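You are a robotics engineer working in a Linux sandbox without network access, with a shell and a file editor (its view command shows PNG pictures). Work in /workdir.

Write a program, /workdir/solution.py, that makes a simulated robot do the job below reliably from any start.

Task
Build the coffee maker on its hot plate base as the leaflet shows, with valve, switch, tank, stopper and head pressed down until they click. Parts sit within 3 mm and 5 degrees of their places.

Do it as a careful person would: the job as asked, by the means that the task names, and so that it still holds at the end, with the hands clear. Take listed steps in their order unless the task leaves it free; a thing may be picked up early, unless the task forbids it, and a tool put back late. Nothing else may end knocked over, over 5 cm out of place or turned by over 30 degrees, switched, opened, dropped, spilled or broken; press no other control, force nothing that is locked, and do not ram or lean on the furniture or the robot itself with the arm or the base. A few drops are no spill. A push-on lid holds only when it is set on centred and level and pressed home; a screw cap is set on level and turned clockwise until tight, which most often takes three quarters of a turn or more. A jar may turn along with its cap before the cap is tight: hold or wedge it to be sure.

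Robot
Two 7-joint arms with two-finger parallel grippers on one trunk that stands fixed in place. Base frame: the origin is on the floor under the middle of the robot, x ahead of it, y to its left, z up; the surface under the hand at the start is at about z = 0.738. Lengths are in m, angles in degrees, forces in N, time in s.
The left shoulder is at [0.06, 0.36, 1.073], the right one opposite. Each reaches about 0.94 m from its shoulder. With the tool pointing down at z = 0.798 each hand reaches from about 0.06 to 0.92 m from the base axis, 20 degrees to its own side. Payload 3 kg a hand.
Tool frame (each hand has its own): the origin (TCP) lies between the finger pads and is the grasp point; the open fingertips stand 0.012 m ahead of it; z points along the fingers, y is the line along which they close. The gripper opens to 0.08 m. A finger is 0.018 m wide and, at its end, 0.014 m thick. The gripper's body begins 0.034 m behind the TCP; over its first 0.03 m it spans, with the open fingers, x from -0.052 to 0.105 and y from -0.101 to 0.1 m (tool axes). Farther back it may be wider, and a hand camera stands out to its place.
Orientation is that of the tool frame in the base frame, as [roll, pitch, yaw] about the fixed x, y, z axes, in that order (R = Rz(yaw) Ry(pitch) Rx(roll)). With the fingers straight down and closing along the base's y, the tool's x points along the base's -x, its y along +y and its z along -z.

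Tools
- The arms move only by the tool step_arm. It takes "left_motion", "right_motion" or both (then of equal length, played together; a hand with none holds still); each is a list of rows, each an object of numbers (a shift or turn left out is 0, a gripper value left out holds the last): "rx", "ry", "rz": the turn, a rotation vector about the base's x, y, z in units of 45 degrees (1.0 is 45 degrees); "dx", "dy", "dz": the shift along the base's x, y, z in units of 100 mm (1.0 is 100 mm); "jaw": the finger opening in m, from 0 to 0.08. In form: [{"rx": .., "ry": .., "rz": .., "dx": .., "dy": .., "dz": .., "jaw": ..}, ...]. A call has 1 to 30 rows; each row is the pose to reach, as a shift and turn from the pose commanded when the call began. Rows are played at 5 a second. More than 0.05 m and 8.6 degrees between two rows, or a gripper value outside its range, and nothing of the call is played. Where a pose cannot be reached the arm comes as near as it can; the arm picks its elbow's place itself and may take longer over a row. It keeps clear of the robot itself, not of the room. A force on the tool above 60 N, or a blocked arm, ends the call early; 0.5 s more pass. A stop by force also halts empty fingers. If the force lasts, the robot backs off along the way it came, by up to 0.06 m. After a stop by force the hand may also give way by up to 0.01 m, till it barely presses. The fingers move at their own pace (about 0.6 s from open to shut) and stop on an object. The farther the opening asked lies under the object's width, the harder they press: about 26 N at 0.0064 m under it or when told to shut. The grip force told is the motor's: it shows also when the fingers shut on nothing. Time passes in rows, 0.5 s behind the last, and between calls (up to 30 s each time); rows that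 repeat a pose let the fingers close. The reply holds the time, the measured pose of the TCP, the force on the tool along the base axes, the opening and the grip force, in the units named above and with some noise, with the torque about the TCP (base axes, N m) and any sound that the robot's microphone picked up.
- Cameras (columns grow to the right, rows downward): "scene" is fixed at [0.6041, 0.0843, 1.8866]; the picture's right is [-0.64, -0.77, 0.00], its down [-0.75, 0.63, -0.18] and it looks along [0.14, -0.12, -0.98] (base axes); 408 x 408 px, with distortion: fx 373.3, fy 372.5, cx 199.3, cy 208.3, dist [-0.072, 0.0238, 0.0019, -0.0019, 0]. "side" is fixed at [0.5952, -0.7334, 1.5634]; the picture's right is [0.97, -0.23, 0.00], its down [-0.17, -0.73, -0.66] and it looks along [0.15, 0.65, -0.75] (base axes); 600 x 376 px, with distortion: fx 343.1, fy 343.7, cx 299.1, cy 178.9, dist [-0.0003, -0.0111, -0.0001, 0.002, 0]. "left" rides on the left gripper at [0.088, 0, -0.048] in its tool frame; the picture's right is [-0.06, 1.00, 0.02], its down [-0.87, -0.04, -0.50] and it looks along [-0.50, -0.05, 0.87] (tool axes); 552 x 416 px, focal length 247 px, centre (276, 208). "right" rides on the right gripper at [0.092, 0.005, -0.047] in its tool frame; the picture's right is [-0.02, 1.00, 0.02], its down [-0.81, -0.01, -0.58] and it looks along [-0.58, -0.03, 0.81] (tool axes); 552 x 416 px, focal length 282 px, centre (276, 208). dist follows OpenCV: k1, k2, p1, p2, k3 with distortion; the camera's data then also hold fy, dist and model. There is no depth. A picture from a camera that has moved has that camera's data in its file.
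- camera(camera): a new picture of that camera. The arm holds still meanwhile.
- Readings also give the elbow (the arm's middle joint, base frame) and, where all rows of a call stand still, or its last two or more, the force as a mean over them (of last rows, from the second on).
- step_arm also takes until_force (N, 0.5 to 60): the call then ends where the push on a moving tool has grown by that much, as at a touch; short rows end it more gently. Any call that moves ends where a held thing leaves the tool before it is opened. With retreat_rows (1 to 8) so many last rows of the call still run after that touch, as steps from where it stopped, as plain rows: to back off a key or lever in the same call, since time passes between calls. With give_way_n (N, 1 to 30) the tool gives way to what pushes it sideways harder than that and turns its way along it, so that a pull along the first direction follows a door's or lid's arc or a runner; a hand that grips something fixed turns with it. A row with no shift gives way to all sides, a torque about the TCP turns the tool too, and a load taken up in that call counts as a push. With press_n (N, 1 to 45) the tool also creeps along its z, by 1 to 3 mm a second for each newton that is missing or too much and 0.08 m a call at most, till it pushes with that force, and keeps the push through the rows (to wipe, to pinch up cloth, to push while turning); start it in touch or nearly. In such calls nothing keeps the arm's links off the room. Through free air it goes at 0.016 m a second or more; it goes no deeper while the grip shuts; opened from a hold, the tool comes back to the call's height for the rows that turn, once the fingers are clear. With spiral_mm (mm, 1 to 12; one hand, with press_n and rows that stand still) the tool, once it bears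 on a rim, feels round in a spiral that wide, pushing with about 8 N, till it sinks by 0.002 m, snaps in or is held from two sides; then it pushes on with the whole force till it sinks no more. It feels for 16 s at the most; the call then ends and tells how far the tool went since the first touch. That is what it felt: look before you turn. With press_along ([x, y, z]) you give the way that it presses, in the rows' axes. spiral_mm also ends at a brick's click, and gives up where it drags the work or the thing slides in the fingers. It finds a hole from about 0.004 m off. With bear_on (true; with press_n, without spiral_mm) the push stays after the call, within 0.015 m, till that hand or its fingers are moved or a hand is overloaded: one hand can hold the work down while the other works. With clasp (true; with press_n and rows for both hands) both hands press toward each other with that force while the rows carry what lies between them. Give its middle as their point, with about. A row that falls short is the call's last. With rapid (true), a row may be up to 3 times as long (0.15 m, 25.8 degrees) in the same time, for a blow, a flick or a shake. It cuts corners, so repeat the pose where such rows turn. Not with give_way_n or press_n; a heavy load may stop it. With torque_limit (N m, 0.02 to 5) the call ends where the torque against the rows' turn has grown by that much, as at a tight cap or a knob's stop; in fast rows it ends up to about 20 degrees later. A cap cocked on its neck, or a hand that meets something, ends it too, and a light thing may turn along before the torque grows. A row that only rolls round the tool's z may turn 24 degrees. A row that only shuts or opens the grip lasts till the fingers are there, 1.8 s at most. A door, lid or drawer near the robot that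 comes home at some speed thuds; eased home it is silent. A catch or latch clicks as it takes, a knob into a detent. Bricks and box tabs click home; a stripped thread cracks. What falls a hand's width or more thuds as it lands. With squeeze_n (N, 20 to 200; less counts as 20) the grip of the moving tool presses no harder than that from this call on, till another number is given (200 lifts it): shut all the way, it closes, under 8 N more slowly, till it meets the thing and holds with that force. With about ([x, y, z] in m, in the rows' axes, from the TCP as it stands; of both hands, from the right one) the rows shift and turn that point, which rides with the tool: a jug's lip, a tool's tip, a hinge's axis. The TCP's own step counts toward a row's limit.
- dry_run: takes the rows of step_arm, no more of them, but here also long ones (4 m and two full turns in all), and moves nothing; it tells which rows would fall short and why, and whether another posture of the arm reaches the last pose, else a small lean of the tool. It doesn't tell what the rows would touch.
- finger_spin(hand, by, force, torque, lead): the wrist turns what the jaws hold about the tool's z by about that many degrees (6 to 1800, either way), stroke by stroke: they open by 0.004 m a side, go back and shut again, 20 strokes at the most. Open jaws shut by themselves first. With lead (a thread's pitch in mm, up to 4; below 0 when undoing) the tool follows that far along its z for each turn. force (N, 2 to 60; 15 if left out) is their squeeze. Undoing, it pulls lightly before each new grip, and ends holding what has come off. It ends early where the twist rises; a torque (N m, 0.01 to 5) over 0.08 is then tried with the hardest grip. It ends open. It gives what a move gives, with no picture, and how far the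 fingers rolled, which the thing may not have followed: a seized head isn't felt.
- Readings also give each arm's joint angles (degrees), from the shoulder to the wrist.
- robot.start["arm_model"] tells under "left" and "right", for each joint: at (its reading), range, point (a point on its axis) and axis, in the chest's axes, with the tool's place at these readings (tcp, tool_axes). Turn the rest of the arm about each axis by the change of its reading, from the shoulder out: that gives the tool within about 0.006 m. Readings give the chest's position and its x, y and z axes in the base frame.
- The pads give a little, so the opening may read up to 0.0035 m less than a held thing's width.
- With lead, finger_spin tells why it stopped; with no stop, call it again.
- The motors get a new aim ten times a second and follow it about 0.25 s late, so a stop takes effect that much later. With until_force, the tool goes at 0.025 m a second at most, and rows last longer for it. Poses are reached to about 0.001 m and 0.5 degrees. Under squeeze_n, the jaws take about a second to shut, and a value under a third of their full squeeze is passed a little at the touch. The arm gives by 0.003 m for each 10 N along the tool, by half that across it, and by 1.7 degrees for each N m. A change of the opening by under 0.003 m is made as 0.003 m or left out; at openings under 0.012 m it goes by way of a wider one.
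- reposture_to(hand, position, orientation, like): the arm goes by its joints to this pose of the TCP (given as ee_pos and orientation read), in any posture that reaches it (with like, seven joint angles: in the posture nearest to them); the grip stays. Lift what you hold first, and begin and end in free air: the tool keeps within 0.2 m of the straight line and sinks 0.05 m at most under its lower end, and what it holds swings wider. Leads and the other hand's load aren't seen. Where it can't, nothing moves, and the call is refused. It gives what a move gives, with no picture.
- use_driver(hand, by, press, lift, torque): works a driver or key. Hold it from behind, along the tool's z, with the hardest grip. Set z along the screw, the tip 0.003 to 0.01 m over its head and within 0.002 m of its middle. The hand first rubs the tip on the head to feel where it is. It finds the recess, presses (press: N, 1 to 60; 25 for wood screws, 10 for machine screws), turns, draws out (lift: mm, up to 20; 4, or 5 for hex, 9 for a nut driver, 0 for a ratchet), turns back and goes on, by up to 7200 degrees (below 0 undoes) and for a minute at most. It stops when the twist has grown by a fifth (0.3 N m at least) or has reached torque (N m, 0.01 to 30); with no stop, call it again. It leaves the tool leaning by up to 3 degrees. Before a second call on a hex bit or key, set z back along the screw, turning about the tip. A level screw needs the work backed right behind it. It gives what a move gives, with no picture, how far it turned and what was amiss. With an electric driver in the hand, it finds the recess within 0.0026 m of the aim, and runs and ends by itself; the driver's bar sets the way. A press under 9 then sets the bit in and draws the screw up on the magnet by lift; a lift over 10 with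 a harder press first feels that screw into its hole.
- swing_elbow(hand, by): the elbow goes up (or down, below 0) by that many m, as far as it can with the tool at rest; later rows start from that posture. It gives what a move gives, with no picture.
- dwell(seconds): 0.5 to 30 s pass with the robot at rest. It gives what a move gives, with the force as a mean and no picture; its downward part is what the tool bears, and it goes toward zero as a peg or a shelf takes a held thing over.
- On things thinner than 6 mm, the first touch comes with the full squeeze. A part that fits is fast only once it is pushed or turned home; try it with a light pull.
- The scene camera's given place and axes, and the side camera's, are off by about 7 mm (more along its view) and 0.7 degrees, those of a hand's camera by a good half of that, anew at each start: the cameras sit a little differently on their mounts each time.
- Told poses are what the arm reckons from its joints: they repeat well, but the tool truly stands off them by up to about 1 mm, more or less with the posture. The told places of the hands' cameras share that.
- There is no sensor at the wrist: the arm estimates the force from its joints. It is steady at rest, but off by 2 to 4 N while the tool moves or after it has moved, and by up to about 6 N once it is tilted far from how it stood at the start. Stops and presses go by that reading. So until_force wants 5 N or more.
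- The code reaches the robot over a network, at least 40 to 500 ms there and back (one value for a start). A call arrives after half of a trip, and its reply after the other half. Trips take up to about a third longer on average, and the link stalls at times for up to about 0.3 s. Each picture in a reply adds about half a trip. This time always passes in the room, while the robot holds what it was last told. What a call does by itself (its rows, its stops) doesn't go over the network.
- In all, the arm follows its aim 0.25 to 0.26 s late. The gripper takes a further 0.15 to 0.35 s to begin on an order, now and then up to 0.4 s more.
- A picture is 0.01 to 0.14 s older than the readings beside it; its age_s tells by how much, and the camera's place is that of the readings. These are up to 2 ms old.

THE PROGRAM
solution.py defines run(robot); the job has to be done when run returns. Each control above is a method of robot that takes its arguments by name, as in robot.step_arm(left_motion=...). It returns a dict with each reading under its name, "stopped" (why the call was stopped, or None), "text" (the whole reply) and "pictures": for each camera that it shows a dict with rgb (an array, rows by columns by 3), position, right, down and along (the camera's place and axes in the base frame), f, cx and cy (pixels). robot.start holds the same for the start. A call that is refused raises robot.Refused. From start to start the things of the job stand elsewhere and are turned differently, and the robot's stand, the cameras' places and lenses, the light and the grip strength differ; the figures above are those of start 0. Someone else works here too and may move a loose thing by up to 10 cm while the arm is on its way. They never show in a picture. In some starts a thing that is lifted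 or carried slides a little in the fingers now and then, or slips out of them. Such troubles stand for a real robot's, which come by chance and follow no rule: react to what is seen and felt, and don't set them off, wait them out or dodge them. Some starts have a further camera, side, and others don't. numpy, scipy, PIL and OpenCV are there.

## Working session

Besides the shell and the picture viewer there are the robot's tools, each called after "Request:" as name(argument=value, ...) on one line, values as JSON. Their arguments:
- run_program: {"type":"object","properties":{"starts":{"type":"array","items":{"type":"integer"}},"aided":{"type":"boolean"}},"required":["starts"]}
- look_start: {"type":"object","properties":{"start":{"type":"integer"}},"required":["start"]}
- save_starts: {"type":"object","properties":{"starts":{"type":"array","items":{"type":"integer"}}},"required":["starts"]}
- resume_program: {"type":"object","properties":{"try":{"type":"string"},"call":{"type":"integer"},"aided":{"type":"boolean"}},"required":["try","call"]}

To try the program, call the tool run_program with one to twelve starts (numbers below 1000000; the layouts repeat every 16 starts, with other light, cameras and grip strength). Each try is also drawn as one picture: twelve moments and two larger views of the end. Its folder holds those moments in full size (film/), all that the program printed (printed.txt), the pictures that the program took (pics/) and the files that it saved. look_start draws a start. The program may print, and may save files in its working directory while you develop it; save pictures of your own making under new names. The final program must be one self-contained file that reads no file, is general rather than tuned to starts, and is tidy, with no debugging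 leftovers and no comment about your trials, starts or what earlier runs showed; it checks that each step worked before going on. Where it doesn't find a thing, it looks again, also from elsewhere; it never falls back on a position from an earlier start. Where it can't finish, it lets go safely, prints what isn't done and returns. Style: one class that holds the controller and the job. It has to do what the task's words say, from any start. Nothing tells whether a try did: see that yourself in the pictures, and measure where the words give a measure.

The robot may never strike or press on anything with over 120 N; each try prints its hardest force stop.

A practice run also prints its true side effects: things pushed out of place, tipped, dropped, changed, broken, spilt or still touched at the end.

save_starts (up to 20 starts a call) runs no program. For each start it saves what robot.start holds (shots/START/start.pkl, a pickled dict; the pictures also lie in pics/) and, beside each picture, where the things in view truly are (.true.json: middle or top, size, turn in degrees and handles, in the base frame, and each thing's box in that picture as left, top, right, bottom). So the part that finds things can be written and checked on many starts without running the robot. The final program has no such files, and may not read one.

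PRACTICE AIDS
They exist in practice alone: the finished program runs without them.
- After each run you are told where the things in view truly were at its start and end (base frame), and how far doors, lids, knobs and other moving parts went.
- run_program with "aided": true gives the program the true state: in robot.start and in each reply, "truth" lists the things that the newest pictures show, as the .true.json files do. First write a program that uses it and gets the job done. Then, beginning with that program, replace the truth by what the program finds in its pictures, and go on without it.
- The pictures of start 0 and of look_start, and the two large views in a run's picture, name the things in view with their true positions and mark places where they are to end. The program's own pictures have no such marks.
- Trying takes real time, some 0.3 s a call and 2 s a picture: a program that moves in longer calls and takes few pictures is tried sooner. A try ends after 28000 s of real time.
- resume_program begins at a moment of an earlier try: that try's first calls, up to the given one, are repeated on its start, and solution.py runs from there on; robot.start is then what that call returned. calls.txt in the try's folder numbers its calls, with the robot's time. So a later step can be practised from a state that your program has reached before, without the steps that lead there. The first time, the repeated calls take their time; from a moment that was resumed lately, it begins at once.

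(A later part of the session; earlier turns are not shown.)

```bash
cd /workdir && cat src/a2_consts.py src/d_motion.py
```

```text
# The parts in the leaflet's order.  Each sits on another one, at a place in that one's frame, and is
# guided over the last `entry` mm of its way down; the last `lip` mm are a close fit.
# A grip is (x, y, lowest height of the fingers, turn of the closing line from the part's y, width,
# greatest lean of the hand, cost); a ROUGH one serves only to shift the part on the table.
# A part that clicks has a `push`: (height, turn, opening) for the fingertips to press on it.
ROUGH = 50
RIM = [(np.cos(a), np.sin(a), np.degrees(a) - 90) for a in np.radians([45, 70, 95, 120, 145, 215, 240, 265, 290, 315])]
PARTS = {
    'switch': Record(on='base', at=(84.1, -55.8, 17.4), entry=15.4, round=False, lip=15.4, push=(27.8, 0, 0),
                     grips=[(0, 0, 19.8, 0, 12.4, 10, 0), (0, 0, 19.8, 90, 18.6, 10, 1),
                            (0, 0, 6, 0, 17.4, 0, ROUGH), (0, 0, 6, 90, 23.2, 0, ROUGH)]),
    'valve': Record(on='base', at=(-67.3, -35.2, 17.8), entry=15.5, round=True, lip=15.5, push=(33.3, 0, 0),
                    grips=[(0, 0, 17, 0, 14, 20, 0), (0, 0, 8, 0, 14, 0, ROUGH)]),
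    'tube': Record(on='base', at=(-67.3, 0, 17.7), entry=15.5, round=True, lip=15.5, push=None,
                   grips=[(0, 0, 165, 0, 9.6, 60, 0), (0, 0, 120, 0, 9.6, 0, 0)] + [(0, 0, z, 0, 9.6, 0, ROUGH) for z in (35, 80)]),
    'tank': Record(on='base', at=(-67.3, 0, 33.1), entry=186, round=False, lip=6.8, push=(155.8, 90, 52),
                   grips=[(0, y, z, 90, 64.2, 40, abs(y) / 30 + (z - 132) / 8)
                          for y in (0, -30, 30, -38, 38) for z in (132, 140)]
                   + [(0, y, 134, 0, 2.3, 40, ROUGH) for y in (-59.3, 59.3)]),
    'jug': Record(on='base', at=(39.3, 0, 36.2), entry=4, round=False, lip=0, push=None,
                  grips=[(52, 0, 71, 0, 15.8, 40, 0)] + [(35.5 * x, 35.5 * y, 80.5, a, 4.7, 35, 4) for x, y, a in RIM]),
    'stopper': Record(on='jug', at=(0, 0, 85.6), entry=7.2, round=True, lip=7, push=(22.5, 0, 0),
                      grips=[(0, 0, 11.6, 0, 22, 30, 0)]),
    'head': Record(on='tank', at=(66.1, 0, 147.9), entry=8, round=False, lip=8, push=(46.3, 0, 0),
                   grips=[(-23.3, 0, 12.5, 90, 6.5, 40, 0), (-23.3, 0, 20, 90, 6.5, 40, 2)]
                   + [(x, y, 24, 90, 2.2, 45, ROUGH) for x in (-98, 98) for y in (-25, 0, 25)]
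                   + [(0, y, 24, 0, 2.2, 40, ROUGH) for y in (-61.4, 61.4)]),
    'cone': Record(on='head', at=(40.5, 0, -30.6), entry=42, round=True, lip=0, push=None,
                   grips=[(0, 43.5, 46.3, 0, 3.1, 40, 0)]),
    'mesh': Record(on='cone', at=(0, 0, 3.9), entry=53, round=False, lip=0, push=None,
                   grips=[(0, 0, 37, 0, 7.6, 40, 0)] + [(38.7 * x, 38.7 * y, 38, a, 3.6, 40, ROUGH) for x, y, a in RIM]),
    'arm': Record(on='head', at=(-10.4, 0, 27.7), entry=10.2, round=False, lip=0, push=None,
                  grips=[(-32, 0, 1.5, 0, 12.4, 30, 0), (8, 0, 1.5, 0, 12.4, 40, ROUGH)]),
    'cover': Record(on='head', at=(0, 0, 40.1), entry=6.3, round=False, lip=6.3, push=None,
                    grips=[(0, 0, 10.5, 0, 11.8, 30, 0)]),
}
LOOSE_FIT = 'jug', 'stopper', 'cone', 'mesh', 'arm'
TWOFOLD = 'switch', 'mesh', 'cover'  # these look the same after half a turn
ON_TUBE = {'tank': 0, 'arm': -56}  # where along its x a part goes over the tube
SOCKET_TO_SADDLE = 44
SEARCH_ORDER = ['cover', 'tank', 'stopper', 'cone', 'mesh', 'tube', 'valve', 'switch', 'arm', 'head', 'jug']

# Where the right hand goes to look over the bench: x, y, z, twist and lean.  The left one mirrors it.
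SURVEY = [(680, -220, 1050, -70, 0), (600, -340, 1080, 0, 15), (620, -80, 1030, 0, 10),
          (700, -140, 1030, 90, 0), (700, -60, 1030, 175, -20), (760, -340, 1060, 175, -25)]

TABLE, UNKNOWN = 0, 1
OPPONENT = np.array([[0.3, 0.45, 0.25], [1.0, -1.0, 0.0], [-0.6, -0.6, 1.2]])
PALETTE = np.array(list(COLOURS.values())) @ OPPONENT.T
BLOOM = 0.22  # pixels by which a bright area spreads over a dark one
VIEW_DOUBT = [0.6, 0.25, 0.25]  # by how much the hand's height and tilt may be off in a view
TABLE_HEIGHT = 738.0  # roughly, till it is measured
CELL = 3.0  # of the grid on which things are searched for
BENCH = (500, 1020), (-620, 740)
BACK_OF_BENCH = (760, 1200), (-700, 780)
STAND_FLOOR = 2.8  # how high over the table a part stands in its stand
FOUND = 0.45  # the share of a thing's edges that has to be seen
ENGAGED = 2.5  # a part that is this deep in a close fit has found it
SNAP = 6.5  # how far over its seat a catch may hold a part up
LYING = 12  # a part that is tilted more has fallen over
LEVEL = 0.02  # the fingers never point higher than this
TRIES = 8
SIDES = {'left': 1, 'right': -1}
DOWN = np.diag([-1.0, 1.0, -1.0, 1.0])
UP = np.array([0.0, 0.0, 1.0])
TIP = 11.3  # from the TCP to the fingertips
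PAD_EDGES = [((8.05, 9.94, -3.4), (8.05, 9.94, 6.6)), ((-7.4, 8.56, -4.95), (6.6, 8.56, -4.95)),
             ((-8.95, 1.5, -4.93), (-8.95, 6.5, -4.93)), ((8.05, 7, 10.85), (8.05, 0.5, 10.85))]
UPPER_ARM, FOREARM, FOREARM_BEND, WRIST_OFFSET, HAND_LENGTH = 326.6, 392.7, 12.1, 88.0, 207.0
REST_JOINTS = [0, -20, 0, 135, 0, 65, 0]


class CoffeeMakerJob:
    def __init__(self, robot):
        self.robot = robot
        self.reply = robot.start
        chest = np.asarray(robot.start['chest position'])
        self.shoulders = {hand: 1000 * (chest + robot.start['arm_model'][hand]['point'][0]) for hand in SIDES}
        self.mounts = {hand: np.eye(4) for hand in SIDES}
        self.aims = {hand: self.tool(hand) for hand in SIDES}
        self.brackets = {}
        self.table = TABLE_HEIGHT
        self.poses = {}
        self.backdrop = np.zeros((1, 3))
        self.built = ['base']
        self.lost = {}
        self.failed_grips = []
        self.room = None
        self.held = None
        self.clicked = False
        self.set_scale(1.0)

    # ------------------------------------------------------------------ the robot

    def call(self, control, **arguments):
        reply = getattr(self.robot, control)(**arguments)
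        if 'left_ee_pos' in reply:
            self.reply = reply
        self.clicked |= any(sound in str(reply.get('heard')) for sound in ('snap', 'click'))
        return reply

    def tool(self, hand):
        pose = self.shift(*np.asarray(self.reply[hand + '_ee_pos']) * 1000)
        pose[:3, :3] = Rotation.from_euler('xyz', self.reply[hand + '_orientation'], degrees=True).as_matrix()
        return pose

    def width(self, hand):
        return self.reply[hand + '_width'] * 1000

    def force(self, hand):
        return np.asarray(self.reply.get(hand + '_mean force', self.reply[hand + '_wrist_force']), float)

    def look(self, hand):
        return self.make_view(hand, self.call('camera', camera=hand)['pictures'][hand])

    def play(self, hand, poses, jaw=None, **options):
        """Plays tool poses as rows and keeps track of the commanded pose; tells whether they all ran."""
        for first in range(0, len(poses), 30):
            start, rows, batch = self.aims[hand], [], poses[first:first + 30]
            for pose in batch:
                numbers = np.r_[(pose - start)[:3, 3] / 100, self.rotation(pose @ inv(start)) / 45]
                rows.append(dict(zip(('dx', 'dy', 'dz', 'rx', 'ry', 'rz'), numbers.round(6).tolist())))
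                if jaw is not None:
                    rows[-1]['jaw'] = float(np.clip(jaw, 0, 80)) / 1000
            stopped = self.call('step_arm', **{hand + '_motion': rows}, **options)['stopped']
            self.aims[hand] = self.tool(hand) if stopped or 'measured one' in self.reply['text'] else batch[-1]
            if stopped and "row's line" in stopped:
                line = np.linspace([start] + batch[:-1], batch, 50).reshape(-1, 4, 4)
                self.aims[hand] = line[np.linalg.norm((line - self.tool(hand))[:, :3, 3], axis=1).argmin()]
            if stopped:
                return False
        return True

    def twist(self, hand, tool):
        """The hand's turn about the vertical, counted so that it never passes the wrist's stop."""
        heading = np.degrees(np.arctan2(*(tool[:3, 3] - self.shoulders[hand])[1::-1]))
        middle = heading - 45 * SIDES[hand]
        turn = np.degrees(np.arctan2(-tool[1, 0] - tool[0, 1], tool[1, 1] - tool[0, 0]))
        return middle + (turn - middle + 180) % 360 - 180

    def between(self, hand, start, goal, step, eased=True):
        """Poses on the straight way to a goal, at most `step` mm and 7.5 degrees apart."""
        twist = self.twist(hand, goal) - self.twist(hand, start)
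        lean = self.rotation(goal @ inv(self.turn(z=twist) @ start))
        way = (goal - start)[:3, 3]
        count = int(np.ceil(max(np.linalg.norm(way) / step, np.hypot(twist, np.linalg.norm(lean)) / 7.2, 0.1)))
        paces = np.convolve(np.ones(count), np.ones(min(count + 1, 3) if eased else 1))
        poses = []
        for share in np.cumsum(paces) / paces.sum():
            poses.append(self.turn(*share * lean) @ self.turn(z=share * twist) @ start)
            poses[-1][:3, 3] = start[:3, 3] + share * way
        return poses

    def move(self, hand, *goals, step=40, hold=1, **options):
        stops = [self.aims[hand], *goals]
        poses = [pose for a, b in zip(stops, goals) for pose in self.between(hand, a, b, step)]
        return self.play(hand, poses + poses[-1:] * hold, **options)

    def lower(self, hand, goal, steps=3):
        """Comes down onto a pose in short steps, each of which takes out what the arm is off by."""
        drop = self.aims[hand][2, 3] - goal[2, 3]
        shift, turn = np.zeros(3), np.zeros(3)
        for height in np.linspace(min(drop, 2.5 * steps), 0, steps + 1)[1:]:
            aim = self.turn(*turn) @ goal
            aim[:3, 3] = goal[:3, 3] + shift + height * UP
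            if not self.move(hand, aim, step=5, until_force=8):
                return False
            shift += 0.7 * ((goal - self.tool(hand))[:3, 3] + height * UP)
            turn += 0.5 * self.rotation(goal @ inv(self.tool(hand)))
        return True

    def rise(self, hand, height, **options):
        return self.move(hand, self.shift(z=height) @ self.aims[hand], **{'step': 12, **options})

    def set_jaw(self, hand, opening, **options):
        return self.play(hand, [self.aims[hand]] * 3, jaw=opening, **options)

    def press(self, hand, limit=50, travel=30):
        """Pushes straight down, harder step by step, till a click or the limit; then eases off."""
        start, idle = self.aims[hand], self.force(hand)
        inward = self.unit((self.shoulders[hand] - start[:3, 3]) * (1, 1, 0))
        push = np.zeros(3)
        while not self.clicked and push[2] < limit - 3 and start[2, 3] - self.tool(hand)[2, 3] < travel:
            depth = 0.33 * min(15, limit - push[2] + 2)
            way = depth * (0.15 * inward - UP) + push * (0.12, 0.12, 0)
            if not self.move(hand, self.shift(*way) @ self.aims[hand], step=2, hold=2):
                break
            push = self.force(hand) - idle
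        self.move(hand, self.shift(z=self.tool(hand)[2, 3] - start[2, 3]) @ start, step=6)

    def rest_pose(self, hand):
        return self.shift(470, 420 * SIDES[hand], self.table + 370) @ DOWN

    def park(self, hand):
        """Takes the hand to its own side and puts the arm in its resting posture."""
        rest = self.rest_pose(hand)
        if np.linalg.norm((self.tool(hand) - rest)[:3, 3]) > 10:
            self.travel(hand, rest)
            self.call('reposture_to', hand=hand, position=(rest[:3, 3] / 1000).tolist(),
                      orientation=[180, 0, 180], like=REST_JOINTS)
            self.aims[hand] = self.tool(hand)

    def travel(self, hand, goal, **options):
        route = self.route(hand, self.aims[hand], goal, max(self.width(hand), options.get('jaw', 0)))
        if route is None:
            raise RuntimeError('no free way for the hand')
        if not self.move(hand, *route, step=30 if self.held else 42, **options):
            raise RuntimeError(self.reply['stopped'])

    # ------------------------------------------------------------------ planning

    def posture(self, hand, tools):
        """Wrist and elbow for tool poses, with the elbow up, and the strain; above 1 is out of reach."""
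        tools = np.reshape(tools, (-1, 4, 4))
        back, ahead, shoulder = tools[:, :3, 0], tools[:, :3, 2], self.shoulders[hand]

        def across(vectors, axes):
            return self.unit(vectors - axes * (vectors * axes).sum(-1, keepdims=True))

        def angle(a, b):
            return np.degrees(np.arccos(np.clip((a * b).sum(1), -1, 1)))

        flange = tools[:, :3, 3] - HAND_LENGTH * ahead
        offset = across((flange - shoulder) * (1, 1, 0), ahead)
        for _ in range(12):
            wrist = flange - WRIST_OFFSET * offset
            span = np.linalg.norm(wrist - shoulder, axis=1, keepdims=True)
            line = (wrist - shoulder) / span
            dip = np.arccos(np.clip((FOREARM ** 2 + span ** 2 - UPPER_ARM ** 2) / (2 * FOREARM * span), -1, 1))
            elbow_line, axis = (line * np.cos(a) - across(UP, line) * np.sin(a)
                                for a in (dip, dip + np.radians(FOREARM_BEND)))
            offset = self.unit(offset + 0.8 * across(axis, ahead))
        roll = angle(across(-ahead, axis), across(UP, axis))
        spin = np.degrees(np.arctan2((np.cross(offset, back) * ahead).sum(1), -(offset * back).sum(1)))
        spin = np.abs((spin * SIDES[hand] + 225) % 360 - 180)
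        strain = np.max([(span[:, 0] - 640) / 68, (400 - span[:, 0]) / 100, (45 - angle(axis, ahead)) / 31,
                         (roll - 30) / 65, (spin - 100) / 54, 0 * roll], axis=0)
        return Record(flange=flange, wrist=wrist, elbow=wrist - FOREARM * elbow_line, strain=strain)

    def obstacles(self, poses, without=None, grain=9.0):
        cloud = np.vstack([self.apply(pose, self.models[name].cloud)
                           for name, pose in poses.items() if name != without] + [self.backdrop])
        cells = np.floor(cloud / grain).astype(np.int64) @ (1 << 40, 1 << 20, 1)
        return cloud[np.unique(cells, return_index=True)[1]].astype(np.float32)

    @staticmethod
    def gap(points, boxes):
        """The least distance from points to boxes (low, high); below 0 inside."""
        low, high = boxes[:, :3].min(0) - 40, boxes[:, 3:].max(0) + 40
        points = points[((points > low) & (points < high)).all(1), None]
        outside = np.maximum(boxes[:, :3] - points, points - boxes[:, 3:])
        return (np.linalg.norm(np.maximum(outside, 0), axis=2) + np.minimum(outside.max(2), 0)).min(initial=40.0)

    def hand_gap(self, points, opening, margin=3):
        """How near the fingers and, less a margin, the palm come to points in the tool's frame."""
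        beside = np.c_[points[:, 0], np.abs(points[:, 1]) - opening / 2, points[:, 2]]
        return min(self.gap(beside, self.models['finger'].boxes[:, 1:]),
                   self.gap(points, self.models['palm'].boxes[:, 1:]) - margin)

    def clearance(self, hand, tool, opening, cloud, load=None):
        """How near the hand, its load and the forearm come to the cloud, and the palm to the table."""
        arm = self.posture(hand, tool)
        cloud = cloud[np.abs(cloud - arm.flange).max(1) < 400]
        local = self.apply(inv(tool), cloud)
        gaps = [self.hand_gap(local, opening), self.palm_height(tool), arm.wrist[0, 2] - self.table - 85]
        high = cloud[cloud[:, 2] > arm.wrist[0, 2] - 125]
        for point in np.linspace(arm.wrist[0], arm.elbow[0], 9)[:5]:
            gaps.append(np.linalg.norm(high - point, axis=1).min(initial=200) - 80)
        if load:
            model = self.models[load.name]
            gaps.append(self.gap(self.apply(inv(load.pose), local), np.r_[model.low, model.high][None]))
            gaps.append(self.apply(tool @ load.pose, model.cloud[::5])[:, 2].min() - self.table)
        return min(gaps)

    def route(self, hand, start, goal, opening):
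        """Stops on a free way between two poses: straight if it can be, else round about or higher."""
        load = self.held if self.held and self.held.hand == hand else None
        cloud, machine = self.obstacles(self.poses), self.poses.get('base', np.eye(4))[:3, 3]
        ends = [(end[:3, 3], self.clearance(hand, end, opening, cloud, load) - 3) for end in (start, goal)]
        limit = max(1.05, self.posture(hand, [start, goal]).strain.max() + 0.03)

        def free(a, b, margin):
            poses = self.between(hand, a, b, 20, False)
            return self.posture(hand, poses).strain.max() < limit and all(
                self.clearance(hand, pose, opening, cloud, load)
                > min(margin, *(gap + 0.15 * np.linalg.norm((pose[:3, 3] - at)[:2]) for at, gap in ends))
                for pose in poses[2::3] + poses[1::3] + poses[::3])

        def exits(end, lift, margin):
            inward, away = self.unit(np.array([self.shoulders[hand] - end[:3, 3], end[:3, 3] - machine]) * (1, 1, 0))
            steps = [pull * inward for pull in (0, 50, 120, -60)] + [push * away for push in (60, 130)]
            stops = [self.shift(*step + UP * max(0, lift - end[2, 3])) @ end for step in steps]
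            return [stop for stop in stops if free(end, stop, margin)]

        for margin in (25, 12, 4):
            if free(start, goal, margin):
                return [goal]
            for lift in min(start[2, 3], goal[2, 3]) + np.arange(0, 440, 40):
                for a, b in product(exits(start, lift, margin), exits(goal, lift, margin)):
                    if free(a, b, margin):
                        return [a, b, goal]
        return None

    def tip_height(self, tool, opening):
        """How high over the table the lowest corner of the fingertips is."""
        return tool[2, 3] + TIP * tool[2, 2] - np.abs(tool[2, :2]) @ (9, opening / 2 + 14) - self.table

    def palm_height(self, tool):
        palm = self.models['palm'].boxes
        return np.minimum(palm[:, 1:4] * tool[2, :3], palm[:, 4:] * tool[2, :3]).sum(1).min() + tool[2, 3] - self.table - 2

    def grips(self, name, source):
        """All ways to hold a part, cheapest first; those that differ only by a round part's turn go together."""
        part, found, lying = PARTS[name], [], self.tilt(source) > LYING
        for number, (x, y, floor, turn, width, most, cost) in enumerate(part.grips):
            width, most = width * self.scale, 135 if lying else most
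            opening = min(80, max(13, width + 10))
            flips = (0, 180) if lying or y or not part.round else (0,)
            for lean, flip in product(range(-most, most + 1, 5), flips):
                pose = self.turn(z=turn + flip) @ self.turn(y=lean) @ DOWN
                depth = TIP * np.cos(np.radians(lean)) + 9 * abs(np.sin(np.radians(lean)))
                overlap = self.models[name].high[2] - floor * self.scale
                pose[:3, 3] = np.array([x, y, floor]) * self.scale + UP * depth
                pose[:2, 3] -= pose[:2, 2] * np.clip(TIP - overlap, 0, 3)
                if (source @ pose)[2, 2] > LEVEL and not (part.round and y):
                    continue
                lift = max(0, 0.8 - self.tip_height(source @ pose, opening))
                pose[:3, 3] += lift * source[2, :3]
                if lift < 12 and self.hand_gap(self.apply(inv(pose), self.models[name].cloud), opening, 1) > -1.5:
                    found.append([Record(pose=self.turn(z=a) @ pose, width=width, opening=opening, kind=(number, flip),
                                         cost=cost + (lean / 20) ** 2) for a in range(0, 360, 15 if part.round else 360)])
        return sorted(found, key=lambda alike: alike[0].cost)

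    def rate(self, hand, grip, pose, lift, cloud):
        """The cost of holding a part at a pose by a grip and of lifting it from there."""
        tool = pose @ grip.pose
        if tool[2, 2] > LEVEL or self.tip_height(tool, grip.opening) < 0.5 or self.palm_height(tool) < 1:
            return np.inf
        tools = [self.shift(z=z) @ tool for z in np.linspace(0, lift, 2 + int(lift / 60))]
        strain = self.posture(hand, tools).strain.max()
        if strain > 1:
            return np.inf
        gap = min(self.clearance(hand, tool, grip.opening, cloud) for tool in tools)
        if gap < 1:
            return np.inf
        return 4 * strain ** 3 + 12 / gap + abs(self.twist(hand, tools[0])) / 180

    def plan(self, name, poses, spots=None):
        """The best hand and grip to bring a part to its seat, or to one of some spots; a round part may end turned."""
        source, cloud = poses[name], self.obstacles(poses, without=name, grain=3.0)
        targets, lift = ([self.seat(name)], PARTS[name].entry + 30) if spots is None else (spots, 60)
        best = Record(cost=np.inf)
        for alike, hand in product(self.grips(name, source), SIDES):
            if alike[0].cost + 0.6 > best.cost or (alike[0].cost >= ROUGH and spots is None):
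                break
            picks = [self.rate(hand, grip, source, 60, cloud) for grip in alike]
            cost = alike[0].cost + min(picks) + 10 * self.failed_grips.count((name, hand, alike[0].kind))
            for target in targets:
                if cost + 0.6 >= best.cost:
                    break
                places = [self.rate(hand, grip, target, lift, cloud) for grip in alike]
                if cost + min(places) < best.cost:
                    best = Record(cost=cost + min(places), name=name, hand=hand, pick=alike[np.argmin(picks)],
                                  place=alike[np.argmin(places)], spot=None if spots is None else target)
                cost += 0.1
        return best if best.cost < np.inf else None

    def vantage(self, hand, point, distance, views):
        """A free pose nearby from which the hand's camera sees a point, and from another side than in the views."""
        eye, cloud, options = inv(np.median(self.brackets[hand], axis=0)), self.obstacles(self.poses), []
        seen = [self.unit(self.eye(view)[:3, 3] - point) for view in views]
        twist = self.twist(hand, self.aims[hand])
        for turn, lean, side, far in product(range(-150, 181, 30), (-30, -15, 0, 15), (-0.4, 0, 0.4), (1, 1.3, 1.7)):
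            tool = self.turn(y=lean) @ self.turn(z=twist + turn) @ DOWN
            tool[:3, 3] = point - self.apply(tool @ eye, np.array([side, 0, 1]) * distance * far)
            sight = self.unit((tool @ eye)[:3, 3] - point)
            novelty = min([0.6] + [np.linalg.norm(sight - other) for other in seen])
            effort = np.linalg.norm((tool - self.aims[hand])[:3, 3]) / 3 + abs(self.twist(hand, tool) - twist) + abs(lean)
            options.append((effort + 150 * far + 40 * abs(side) - 500 * novelty, tool))
        for _, tool in sorted(options, key=lambda option: option[0]):
            if self.posture(hand, tool).strain[0] < 0.85 and self.clearance(hand, tool, 80, cloud) > 30:
                return tool
        raise RuntimeError('no free place to look from')

    def side_look(self, view):
        """A free pose near that of a view, from which the camera sees the machine past the part in the hand."""
        hand, cloud, options = view.camera, self.obstacles(self.poses), [(0, view.tool)]
        back = self.unit(view.tool[:3, 0] * (1, 1, 0))
        for x, y, z in product((0, 70, 140), (-190, -140, -90, 90, 140, 190), (0, 50)):
            step = self.shift(*x * back + y * view.tool[:3, 1] + z * UP)
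            tool = step @ view.tool
            if self.posture(hand, tool).strain[0] < 0.9 and self.clearance(hand, tool, view.opening, cloud, self.held) > 20:
                imagined = Record(**{**vars(view), 'told': step @ view.told,
                                     'hands': [(name, step @ pose) for name, pose in view.hands]})
                options.append((sum(len(self.expected_edges(imagined, name, self.poses, 6).points) ** 0.7
                                    for name in ('base', 'tube', 'head') if name in self.built), tool))
        return max(options, key=lambda option: option[0])[1]

    def free_spots(self, name, stances, count):
        """Places on the table with room all round the part in one of the stances, the handiest first."""
        model, source = self.models[name], self.poses[name]
        others = KDTree(self.obstacles(self.poses, without=name)[:, :2])
        (x0, x1), (y0, y1) = BENCH
        options = []
        for x, y, stance in product(range(x0, x1, 30), range(y0, y1, 30), stances):
            pose = self.shift(x - stance[0, 3], y - stance[1, 3]) @ stance
            outline = self.apply(pose, model.cloud[::7])[:, :2]
            if (outline @ self.room[:, :2].T + self.room[:, 2]).max() < 0:
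                room = others.query(outline)[0].min() - 3
                if room > 15:
                    effort = abs(x - 640) + 0.5 * abs(y) + 0.2 * np.linalg.norm((pose - source)[:2, 3])
                    options.append((effort - 2 * min(room, 70), pose))
        spots = np.zeros((0, 4, 4))
        for _, pose in sorted(options, key=lambda option: option[0]):
            if (np.linalg.norm((pose - spots)[:, :2] * (100, 100, 100, 1), axis=(1, 2)) > 50).all():
                spots = np.r_[spots, [pose]]
        return spots[:count]

    def upright(self, pose):
        return self.shift(*pose[:2, 3], self.table) @ self.turn(z=self.yaw(pose))

    def stances(self, name, tilt, turns):
        """A fallen part's pose, raised or lowered to a tilt, with its top toward each of some directions."""
        pose = self.poses[name]
        ahead = self.turn(z=-np.degrees(np.arctan2(pose[1, 2], pose[0, 2]))) @ pose
        return [self.grounded(name, self.turn(z=turn) @ self.turn(y=tilt - self.tilt(pose)) @ ahead) for turn in turns]

    def detour(self, name):
        """A move on the table, of the part itself or of a neighbour, that brings it nearer to being put in.

        A fallen part is raised so far that it stands up by itself when it is let go.
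        """
        source = self.poses[name]
        lying = self.tilt(source) > LYING
        goals = self.free_spots(name, self.stances(name, 8, range(0, 360, 40)), 300) if lying and name != 'tube' else None
        plan = self.plan(name, self.poses, goals)
        if plan:
            return plan

        def helps(other, pose):
            return self.plan(name, {**self.poses, other: pose}, [source] if lying and other != name else goals)

        loose = [other for other in PARTS if other not in self.built
                 and (other + ' stand' not in SHAPES or self.tilt(self.poses[other]) > LYING)]
        for other in sorted(loose, key=lambda other: np.linalg.norm((self.poses[other] - source)[:2, 3]))[:5]:
            pose = self.poses[other]
            if not (other == name or helps(other, np.eye(4))) or not self.plan(other, self.poses, [pose]):
                continue
            stances = [self.upright(self.seat(other)), self.upright(pose)]
            if self.tilt(pose) > LYING:
                stances = self.stances(other, 90 if other == 'tube' else self.tilt(pose), (70, -70))
            for spot in self.free_spots(other, stances, 24):
                plan = helps(other, spot) and self.plan(other, self.poses, [spot])
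                if plan:
                    return plan
        raise RuntimeError('there is no way to take it')

    def grounded(self, name, pose):
        """The pose, raised or lowered till the part rests on the table."""
        return self.shift(z=self.table - self.apply(pose, self.models[name].cloud)[:, 2].min()) @ pose

    def seat(self, name):
        """Where a part belongs, from the pose of the part that carries it."""
        part = PARTS[name]
        pose = self.poses[part.on] @ self.shift(*np.array(part.at) * self.scale)
        if part.on in PARTS and PARTS[part.on].round:
            pose[:3, :3] = self.poses[PARTS[part.on].on][:3, :3]
        return pose
```

```bash
cd /workdir && cat src/e_job.py
```

```text
    # ------------------------------------------------------------------ keeping track of things

    def look_over_bench(self, forward=0):
        views = []
        self.park_both()
        for hand, side in SIDES.items():
            for x, y, z, twist, lean in SURVEY:
                place = self.shift(x + forward, 60 - side * y, z + 40 * ('tube' in self.built))
                self.travel(hand, place @ self.turn(y=lean) @ self.turn(z=-side * twist) @ DOWN, jaw=80)
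                views.append(self.look(hand))
            self.park(hand)
        return views

    def survey(self):
        """Finds all parts, and learns from them how the cameras sit, the table's height and the parts' size."""
        missing = []
        for forward in (0, -45, 30):
            views = self.look_over_bench(forward)
            self.poses, self.mounts, missing = {}, {hand: np.eye(4) for hand in SIDES}, ['base']
            self.set_scale(1.0)
            self.calibrate(views, [], (24, 24, 12, 6, 3))
            self.poses['base'] = self.search('base', views, rise=8).pose
            self.table = self.poses['base'][2, 3]
            if self.calibrate(views, ['base'], (12, 12, 8, 8, 5, 3, 3)) < 0.7:
                self.poses, self.table = {}, TABLE_HEIGHT
                continue
            for name in SEARCH_ORDER:
                found = self.search(name, views)
                if found.score > FOUND:
                    self.poses[name] = found.pose
                    if name + ' stand' in SHAPES:
                        self.poses[name + ' stand'] = self.search(name + ' stand', views, found.pose[:2, 3:] + (-9, 9)).pose
            missing = [name for name in PARTS if name not in self.poses]
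            if not missing:
                self.calibrate(views, ['base'] + [name for name in PARTS if name != 'tube'], (4, 3, 2, 2))
                self.sight_tube(views)
                return self.map_bench(views)
        raise RuntimeError('cannot find the ' + ', '.join(missing))

    def inspect(self, hand, point, distance, count=2):
        """Pictures of a point from several sides."""
        self.make_way_for(hand)
        views = []
        for _ in range(count):
            self.travel(hand, self.vantage(hand, point, distance, views), jaw=80)
            views.append(self.look(hand))
        return views

    def sight_tube(self, views):
        """The tube leans a little in its hole."""
        found = self.fit({'tube': self.poses['tube']}, views, (0.3, 0.3, 0.3, 1, 1, 0), spans=(9, 4, 2.5))
        if found.score > FOUND:
            self.poses['tube'] = found.pose

    def check_loose(self, views, without=None):
        """Notes the loose parts that should be plain to see in the views, but are not."""
        for name in PARTS:
            if name in self.poses and name not in self.built and name != without:
                model, pose = self.models[name], self.poses[name]
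                near = [view for view in views if self.project(view, self.apply(pose, model.cloud[::5]))[1].mean() > 0.7
                        and np.linalg.norm((self.eye(view) - pose)[:2, 3]) < 260]
                found = self.fit({name: pose}, near, (2, 2, 0, 0, 0, 2), spans=(4, 2.5))
                if found.count > 25 and found.score < 0.3:
                    self.lost[name] = pose

    def sight_part(self, name, views):
        """Refines the place of a part that is about to be taken; the last view has to show it there."""
        guess = {name: self.poses[name]}
        found = self.fit(guess, views[-1:], (2, 2, 0, 0, 0, 3))
        if found.score < FOUND:
            self.lost[name] = self.poses[name]
            raise RuntimeError(f'the {name} is not where it was')
        self.poses[name] = self.fit(guess, views, (1.2, 1.2, 0, 0, 0, 3)).pose

    def sight_machine(self, views, carrier='base'):
        """Refines the place of all that is built, and then of the part that is to carry the next one."""
        found = self.fit({name: self.poses[name] for name in self.built}, views, (1.5, 1.5, 0, 0, 0, 1))
        if found.score < 0.35:
            if found.count < 60:
                return found
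            self.lost['base'] = self.poses['base']
            raise RuntimeError('the base is not where it was')
        self.poses.update(found.poses)
        if 'tube' in self.built:
            self.sight_tube(views)
        if carrier != 'base':
            own = self.fit({carrier: self.poses[carrier]}, views, (1, 1, 0, 0, 0, 0.5))
            if own.score > FOUND and own.count > 40:
                self.poses[carrier] = own.pose
        return found

    def find_again(self, name):
        """Looks for a thing near where it was last known, and then all over the bench."""
        last = self.lost[name]
        hand = 'left' if last[1, 3] > 0 else 'right'
        point = np.r_[last[:2, 3], self.table + 30]
        for reach in (140, 260, None):
            views = self.inspect(hand, point, 150 + reach, 3) if reach else self.look_over_bench()
            area = np.add(point[:2, None], (-reach, reach)) if reach else BENCH
            found = self.search_anyhow(name, views, area)
            if found.score > FOUND:
                self.poses.update(found.poses)
                del self.lost[name]
                return
        raise RuntimeError(f'cannot find the {name}')

    def search_anyhow(self, name, views, area):
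        """Searches for the machine as far as it is built, or for a part: in its seat or on the table."""
        known = self.poses
        group = self.built if name == 'base' else [name]
        self.poses = {other: pose for other, pose in known.items() if other not in group}
        if name == 'base':
            top = 'head' if 'head' in self.built else 'base'
            riders = {other: inv(known[top]) @ known[other] for other in group}
            found = self.search(top, views, area, self.shift(z=known[top][2, 3]), riders=riders)
        else:
            found = self.search(name, views, area, rise=2 * (name + ' stand' in SHAPES))
            if found.score < 0.85:
                found = max(found, self.search_fallen(name, views, area), key=lambda fit: fit.merit)
            if found.score < FOUND and PARTS[name].on in self.built:
                found = self.fit({name: self.seat(name)}, views, (3, 3, 4, 3, 3, 3))
        self.poses = known
        return found

    # ------------------------------------------------------------------ handling a part

    def make_way_for(self, hand):
        self.park('left' if hand == 'right' else 'right')

    def carried(self):
        return self.tool(self.held.hand) @ self.held.pose

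    def grasp(self, plan):
        """Takes hold of a part; it is then bound for its seat, or for a spot on the table."""
        name, hand, grip = plan.name, plan.hand, plan.pick
        self.make_way_for(hand)
        self.failed_grips.append((name, hand, grip.kind))
        self.travel(hand, self.shift(z=60) @ self.poses[name] @ grip.pose, jaw=grip.opening)
        self.failed_grips.pop()
        view = self.look(hand)
        self.sight_part(name, [view])
        self.check_loose([view], without=name)
        if self.lost:
            raise RuntimeError('something nearby was moved')
        self.move(hand, self.shift(z=28) @ self.poses[name] @ grip.pose, step=12)
        self.sight_part(name, [view, self.look(hand)])
        goal = self.poses[name] @ grip.pose
        self.move(hand, self.shift(z=24) @ goal)
        if not self.lower(hand, goal, 2) and (self.tool(hand) - goal)[2, 3] > 2.5:
            self.lost[name] = self.poses[name]
            raise RuntimeError('the fingers met something')
        off = inv(goal) @ self.tool(hand)
        self.set_jaw(hand, 0)
        if abs(self.width(hand) - grip.width) > min(2.5, 0.7 * grip.width):
            self.set_jaw(hand, grip.opening)
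            self.failed_grips.append((name, hand, grip.kind))
            self.lost[name] = self.poses[name]
            raise RuntimeError('the grasp missed')
        # The jaws centre the part between them; across that line it stays as it lay.
        pose = inv(plan.place.pose @ self.shift(off[0, 3], 0, off[2, 3]) @ self.turn(y=self.rotation(off)[1]))
        self.held = Record(hand=hand, name=name, pose=pose, opening=grip.opening, width=self.width(hand),
                           origin=self.poses.pop(name) @ grip.pose @ inv(plan.place.pose), spot=plan.spot, misses=0)

    def pick(self, plan):
        self.grasp(plan)
        pose = self.held.pose
        self.rise(plan.hand, 60)
        self.check_grip(self.look(plan.hand))
        slide = self.held.pose @ inv(pose)
        if max(np.linalg.norm(slide[:3, 3]), np.linalg.norm(self.rotation(slide))) > 9:
            self.bind_for_origin()

    def bind_for_origin(self):
        """Has a badly held part put back, so that it can be taken anew."""
        if self.held.name + ' stand' not in SHAPES:
            self.held.spot = self.held.origin

    def check_grip(self, view=None):
        """Makes sure that the part is still held, and sees whether it has slid in the fingers."""
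        held = self.held
        if self.width(held.hand) < max(held.width - 4, 0.4 * held.width):
            self.lost[held.name], self.held = self.carried(), None
            raise RuntimeError(f'the {held.name} slipped out')
        if view:
            pose = view.tool @ held.pose
            still = self.fit({held.name: pose}, [view], (0.3, 0.2, 0.3, 0.2, 0.4, 0.2), view.tool, (3, 2.5))
            bar = max(still.score + 0.15, FOUND)
            for swing, drop in product((0, -10, 10, -20, 20), range(0, 31, 6)):
                if bar > 0.75 and (swing or drop):
                    break
                guess = self.shift(z=-drop) @ view.tool @ self.turn(y=swing) @ inv(view.tool) @ pose
                slid = self.fit({held.name: guess}, [view], (2, 0.3, 4, 1, 5, 1), view.tool, (20, 12, 7, 4, 2.5))
                if slid.score > bar:
                    bar, held.pose = slid.score, inv(view.tool) @ slid.pose

    def let_go(self):
        """Opens the jaws; the hand first rises a little, or its fingertips would drag the part aside."""
        held, pose = self.held, self.carried()
        self.rise(held.hand, 1.2 + np.clip((self.tool(held.hand) - self.aims[held.hand])[2, 3], 0, 15))
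        self.set_jaw(held.hand, held.opening)
        self.poses[held.name], self.held = pose, None
        self.rise(held.hand, 50)

    def set_down(self):
        held = self.held
        self.travel(held.hand, self.shift(z=50) @ held.spot @ inv(held.pose))
        self.check_grip(self.look(held.hand))
        self.move(held.hand, self.shift(z=20) @ held.spot @ inv(held.pose), step=10)
        self.lower(held.hand, self.shift(z=-0.8) @ held.spot @ inv(held.pose))
        self.let_go()
        if held.spot[2, 3] < self.table + 15 and self.tilt(held.spot) < LYING:
            self.poses[held.name] = self.upright(self.poses[held.name])

    def nudge(self, name):
        """Moves a part that sits a little off to the middle of its seat."""
        seat = self.seat(name)
        plan = self.plan(name, self.poses, [seat])
        if not plan:
            raise RuntimeError('there is no way to set it right')
        if PARTS[name].round:
            seat = seat @ self.turn(z=self.yaw(inv(seat) @ self.poses[name]))
        plan.place = plan.pick
        self.grasp(plan)
        self.rise(plan.hand, 1)
        self.lower(plan.hand, self.shift(z=0.5) @ seat @ inv(self.held.pose))
        self.let_go()
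        self.review(plan.hand, name)

    def descend(self, target):
        """Goes down till the part bears on something; gives how high over the target that is."""
        height = np.inf
        for _ in range(4):
            before, height = height, (self.carried() - target)[2, 3]
            if height < 2 or height > before - 1:
                break
            self.rise(self.held.hand, -height - 8, step=2 if height < 30 else 5, until_force=6)
            self.check_grip()
        return (self.carried() - target)[2, 3]

    def mouth(self, name):
        """The pose at which a part starts to go in; the tank and the spray arm have to meet the tube's top."""
        seat = self.seat(name)
        top = self.apply(inv(seat) @ self.poses['tube'], UP * self.models['tube'].high[2]) if name in ON_TUBE else None
        if name == 'tank':
            seat = seat @ self.shift(*top[:2])
        elif name == 'arm':
            swing = -np.degrees(0.75 * top[1] / SOCKET_TO_SADDLE)
            seat = seat @ self.shift(*top[:2]) @ self.turn(z=swing) @ self.shift(x=-ON_TUBE[name] * self.scale)
        return self.shift(z=PARTS[name].entry * self.scale) @ seat

    def bring(self):
        """Carries the part over its seat and lines it up there by sight."""
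        hand, name = self.held.hand, self.held.name
        self.travel(hand, self.shift(z=30) @ self.mouth(name) @ inv(self.held.pose))
        view = self.look(hand)
        self.check_grip(view)
        if name in ('tank', 'cover'):
            self.travel(hand, self.side_look(view))
            self.sight_machine([self.look(hand)], PARTS[name].on)
            self.travel(hand, self.shift(z=30) @ self.mouth(name) @ inv(self.held.pose))
            self.check_grip(self.look(hand))
        else:
            self.sight_machine([view], PARTS[name].on)
            self.move(hand, self.shift(z=12) @ self.mouth(name) @ inv(self.held.pose), step=8, until_force=8)
            view = self.look(hand)
            self.check_grip(view)
            self.sight_machine([view], PARTS[name].on)

    def thread(self):
        """Dabs the part down at points around the tube's top till it slips over it."""
        hand, name = self.held.hand, self.held.name
        mouth, pitch = self.mouth(name), 2.2 if name == 'tank' else 1.0
        dabs = sorted(((a + b / 2, 0.866 * b) for a, b in product(range(-3, 4), repeat=2)), key=np.linalg.norm)
        for dab in dabs[:19]:
            aim = self.shift(*pitch * np.array(dab)) @ mouth @ inv(self.held.pose)
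            self.move(hand, self.shift(z=7) @ aim, step=8)
            self.lower(hand, self.shift(z=3) @ aim, 2)
            if self.descend(self.shift(z=-3) @ mouth) < -1:
                across = (self.seat(name) - self.carried())[:2, 3]
                swing = self.turn(z=self.yaw(self.seat(name) @ inv(mouth)))
                here = self.shift(*self.carried()[:3, 3])
                return self.move(hand, self.shift(*across) @ here @ swing @ inv(here) @ self.aims[hand], step=2)
            self.rise(hand, 9)
        raise RuntimeError('it does not go over the tube')

    def insert(self):
        """Lowers the part into its seat, feels for the hole if need be, and presses it till it clicks."""
        hand, name = self.held.hand, self.held.name
        part, seat = PARTS[name], self.seat(name)
        self.clicked = False
        if name in ON_TUBE:
            self.thread()
        else:
            self.lower(hand, self.shift(z=3) @ self.mouth(name) @ inv(self.held.pose))
        height = self.descend(seat)
        if part.lip and height > part.lip - ENGAGED and not self.clicked:
            self.play(hand, [self.aims[hand]] * 3, press_n=10, spiral_mm=3, press_along=[0, 0, -1])
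            self.aims[hand] = self.tool(hand)
            height = self.descend(seat)
        if part.push and height < min(SNAP, part.lip - ENGAGED):
            self.press(hand)
        self.check_grip()
        if not self.clicked and (name == 'head' or height > (15 if name in ('cone', 'mesh') else max(4, part.lip - ENGAGED))):
            raise RuntimeError('it did not go in')

    def push_home(self, name):
        """Presses on a part that sits in its seat with the fingertips."""
        height, turn, opening = PARTS[name].push
        cloud = self.obstacles(self.poses, without=name, grain=3.0)
        pushes = [(hand, Record(pose=self.turn(z=a) @ self.shift(z=height * self.scale + TIP + 3) @ self.turn(y=lean) @ DOWN,
                                opening=opening, cost=abs(lean) / 3))
                  for hand, a, lean in product(SIDES, range(turn, 360, 180 if opening else 30), (0, -10, 10))]
        costs = [push.cost + self.rate(hand, push, self.poses[name], 40, cloud) for hand, push in pushes]
        if min(costs) == np.inf:
            raise RuntimeError('there is no way to press on it')
        hand, push = pushes[np.argmin(costs)]
        self.make_way_for(hand)
        self.travel(hand, self.shift(z=40) @ self.poses[name] @ push.pose, jaw=opening)
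        self.sight_part(name, [self.look(hand)])
        self.lower(hand, self.poses[name] @ push.pose)
        self.rise(hand, -16, step=2, until_force=6)
        self.press(hand)
        self.rise(hand, 50)
        self.poses[name][2, 3] = self.seat(name)[2, 3]
        self.review(hand, name)

    def review(self, hand, name):
        """Looks at a part that was put in, and at the machine."""
        point = self.apply(self.poses[name], self.models[name].high * UP)
        views = self.inspect(hand, point, 170 + self.models[name].radius / 2)
        self.sight_machine(views, PARTS[name].on)
        found = self.fit({name: self.poses[name]}, views, (4, 4, 1, 1, 1, 0 if PARTS[name].round else 3), spans=(9, 4, 2.5))
        sunk = self.fit({name: self.seat(name)}, views, (1, 1, 1, 1, 1, 0 if PARTS[name].round else 2))
        if sunk.score > found.score + 0.05:
            found = sunk
        if found.score > FOUND:
            self.poses[name] = found.pose
        elif not self.clicked:
            self.lost[name] = self.poses[name]
            raise RuntimeError(f'the {name} is not to be seen in its seat')

    def in_seat(self, name, height, across, angle=4):
        off = inv(self.seat(name)) @ self.poses[name]
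        turn = self.tilt(off) if PARTS[name].round else np.linalg.norm(self.rotation(off))
        return np.linalg.norm(off[:2, 3]) < across and abs(off[2, 3]) < height and turn < angle

    # ------------------------------------------------------------------ the job

    def advance(self, name):
        """Does the next thing that a part needs; tells whether it is then in place."""
        for other in list(self.lost):
            self.find_again(other)
        if not self.held and PARTS[name].push and name != 'head' and self.in_seat(name, PARTS[name].lip - 1.5, 3.5):
            self.push_home(name)
            return self.clicked
        if not self.held and not PARTS[name].push and self.in_seat(name, 2.5, 6, 12):
            return True
        if not self.held:
            if name in TWOFOLD and abs(self.yaw(inv(self.seat(name)) @ self.poses[name])) > 90:
                self.poses[name] = self.poses[name] @ self.turn(z=180)
            plan = self.plan(name, self.poses)
            if not plan and name == 'tube' and self.tilt(self.poses[name]) > 70:
                self.poses[name] = self.poses[name] @ self.shift(z=self.models[name].high[2]) @ self.turn(y=180)
                plan = self.plan(name, self.poses)
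            self.pick(plan or self.detour(name))
        self.held.misses += 1
        if self.held.misses > 2:
            self.bind_for_origin()
        if self.held.spot is not None:
            self.set_down()
            return False
        hand = self.held.hand
        self.bring()
        self.insert()
        self.let_go()
        self.review(hand, name)
        return self.clicked if PARTS[name].push else self.in_seat(name, 2.5, 6, 12)

    def back_off(self):
        """Lifts a hand that is down among the things."""
        cloud = self.obstacles(self.poses)
        for hand in SIDES:
            load = self.held if self.held and self.held.hand == hand else None
            for _ in range(6):
                if self.clearance(hand, self.tool(hand), self.width(hand), cloud, load) > 15:
                    break
                self.rise(hand, 40)

    def centre(self, name):
        """Sees to it that a part with play sits well within its tolerance; the stopper takes the jug along."""
        if name == 'stopper':
            self.poses['jug'][:2, 3] = self.seat('jug')[:2, 3]
        if name in LOOSE_FIT:
            for across in (1.3, 1.5, 1.8):
                if self.in_seat(name, 2.5, across, 2.5):
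                    break
                self.nudge(name)
            if not self.in_seat(name, 2.5, 2.5):
                raise RuntimeError('it does not stay in its place')
            self.poses[name] = self.shift(z=self.seat(name)[2, 3] - self.table) @ self.upright(self.poses[name])
        elif name != 'tube':
            self.poses[name] = self.seat(name)

    def install(self, name):
        self.clicked = False
        for _ in range(TRIES):
            try:
                if self.held:
                    self.check_grip()
                self.back_off()
                if self.clicked and not self.held and PARTS[name].push or self.advance(name):
                    self.centre(name)
                    return self.built.append(name)
            except (RuntimeError, self.robot.Refused) as trouble:
                print(f'{name}: {trouble}')
        raise RuntimeError(f'the {name} could not be put in')

    def put_back(self):
        if self.held:
            self.held.spot = self.held.origin
            self.set_down()

    def park_both(self):
        for hand in SIDES:
            self.park(hand)

    def run(self):
        try:
            self.survey()
            for name in PARTS:
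                self.install(name)
        except (RuntimeError, self.robot.Refused) as trouble:
            print('Stopped:', trouble)
        for step in (self.back_off, self.put_back, self.back_off, self.park_both):
            try:
                step()
            except (RuntimeError, self.robot.Refused) as trouble:
                print('While clearing the hands:', trouble)
        left = [name for name in PARTS if name not in self.built]
        print('Not done: ' + ', '.join(left) if left else 'The coffee maker is built.')
```

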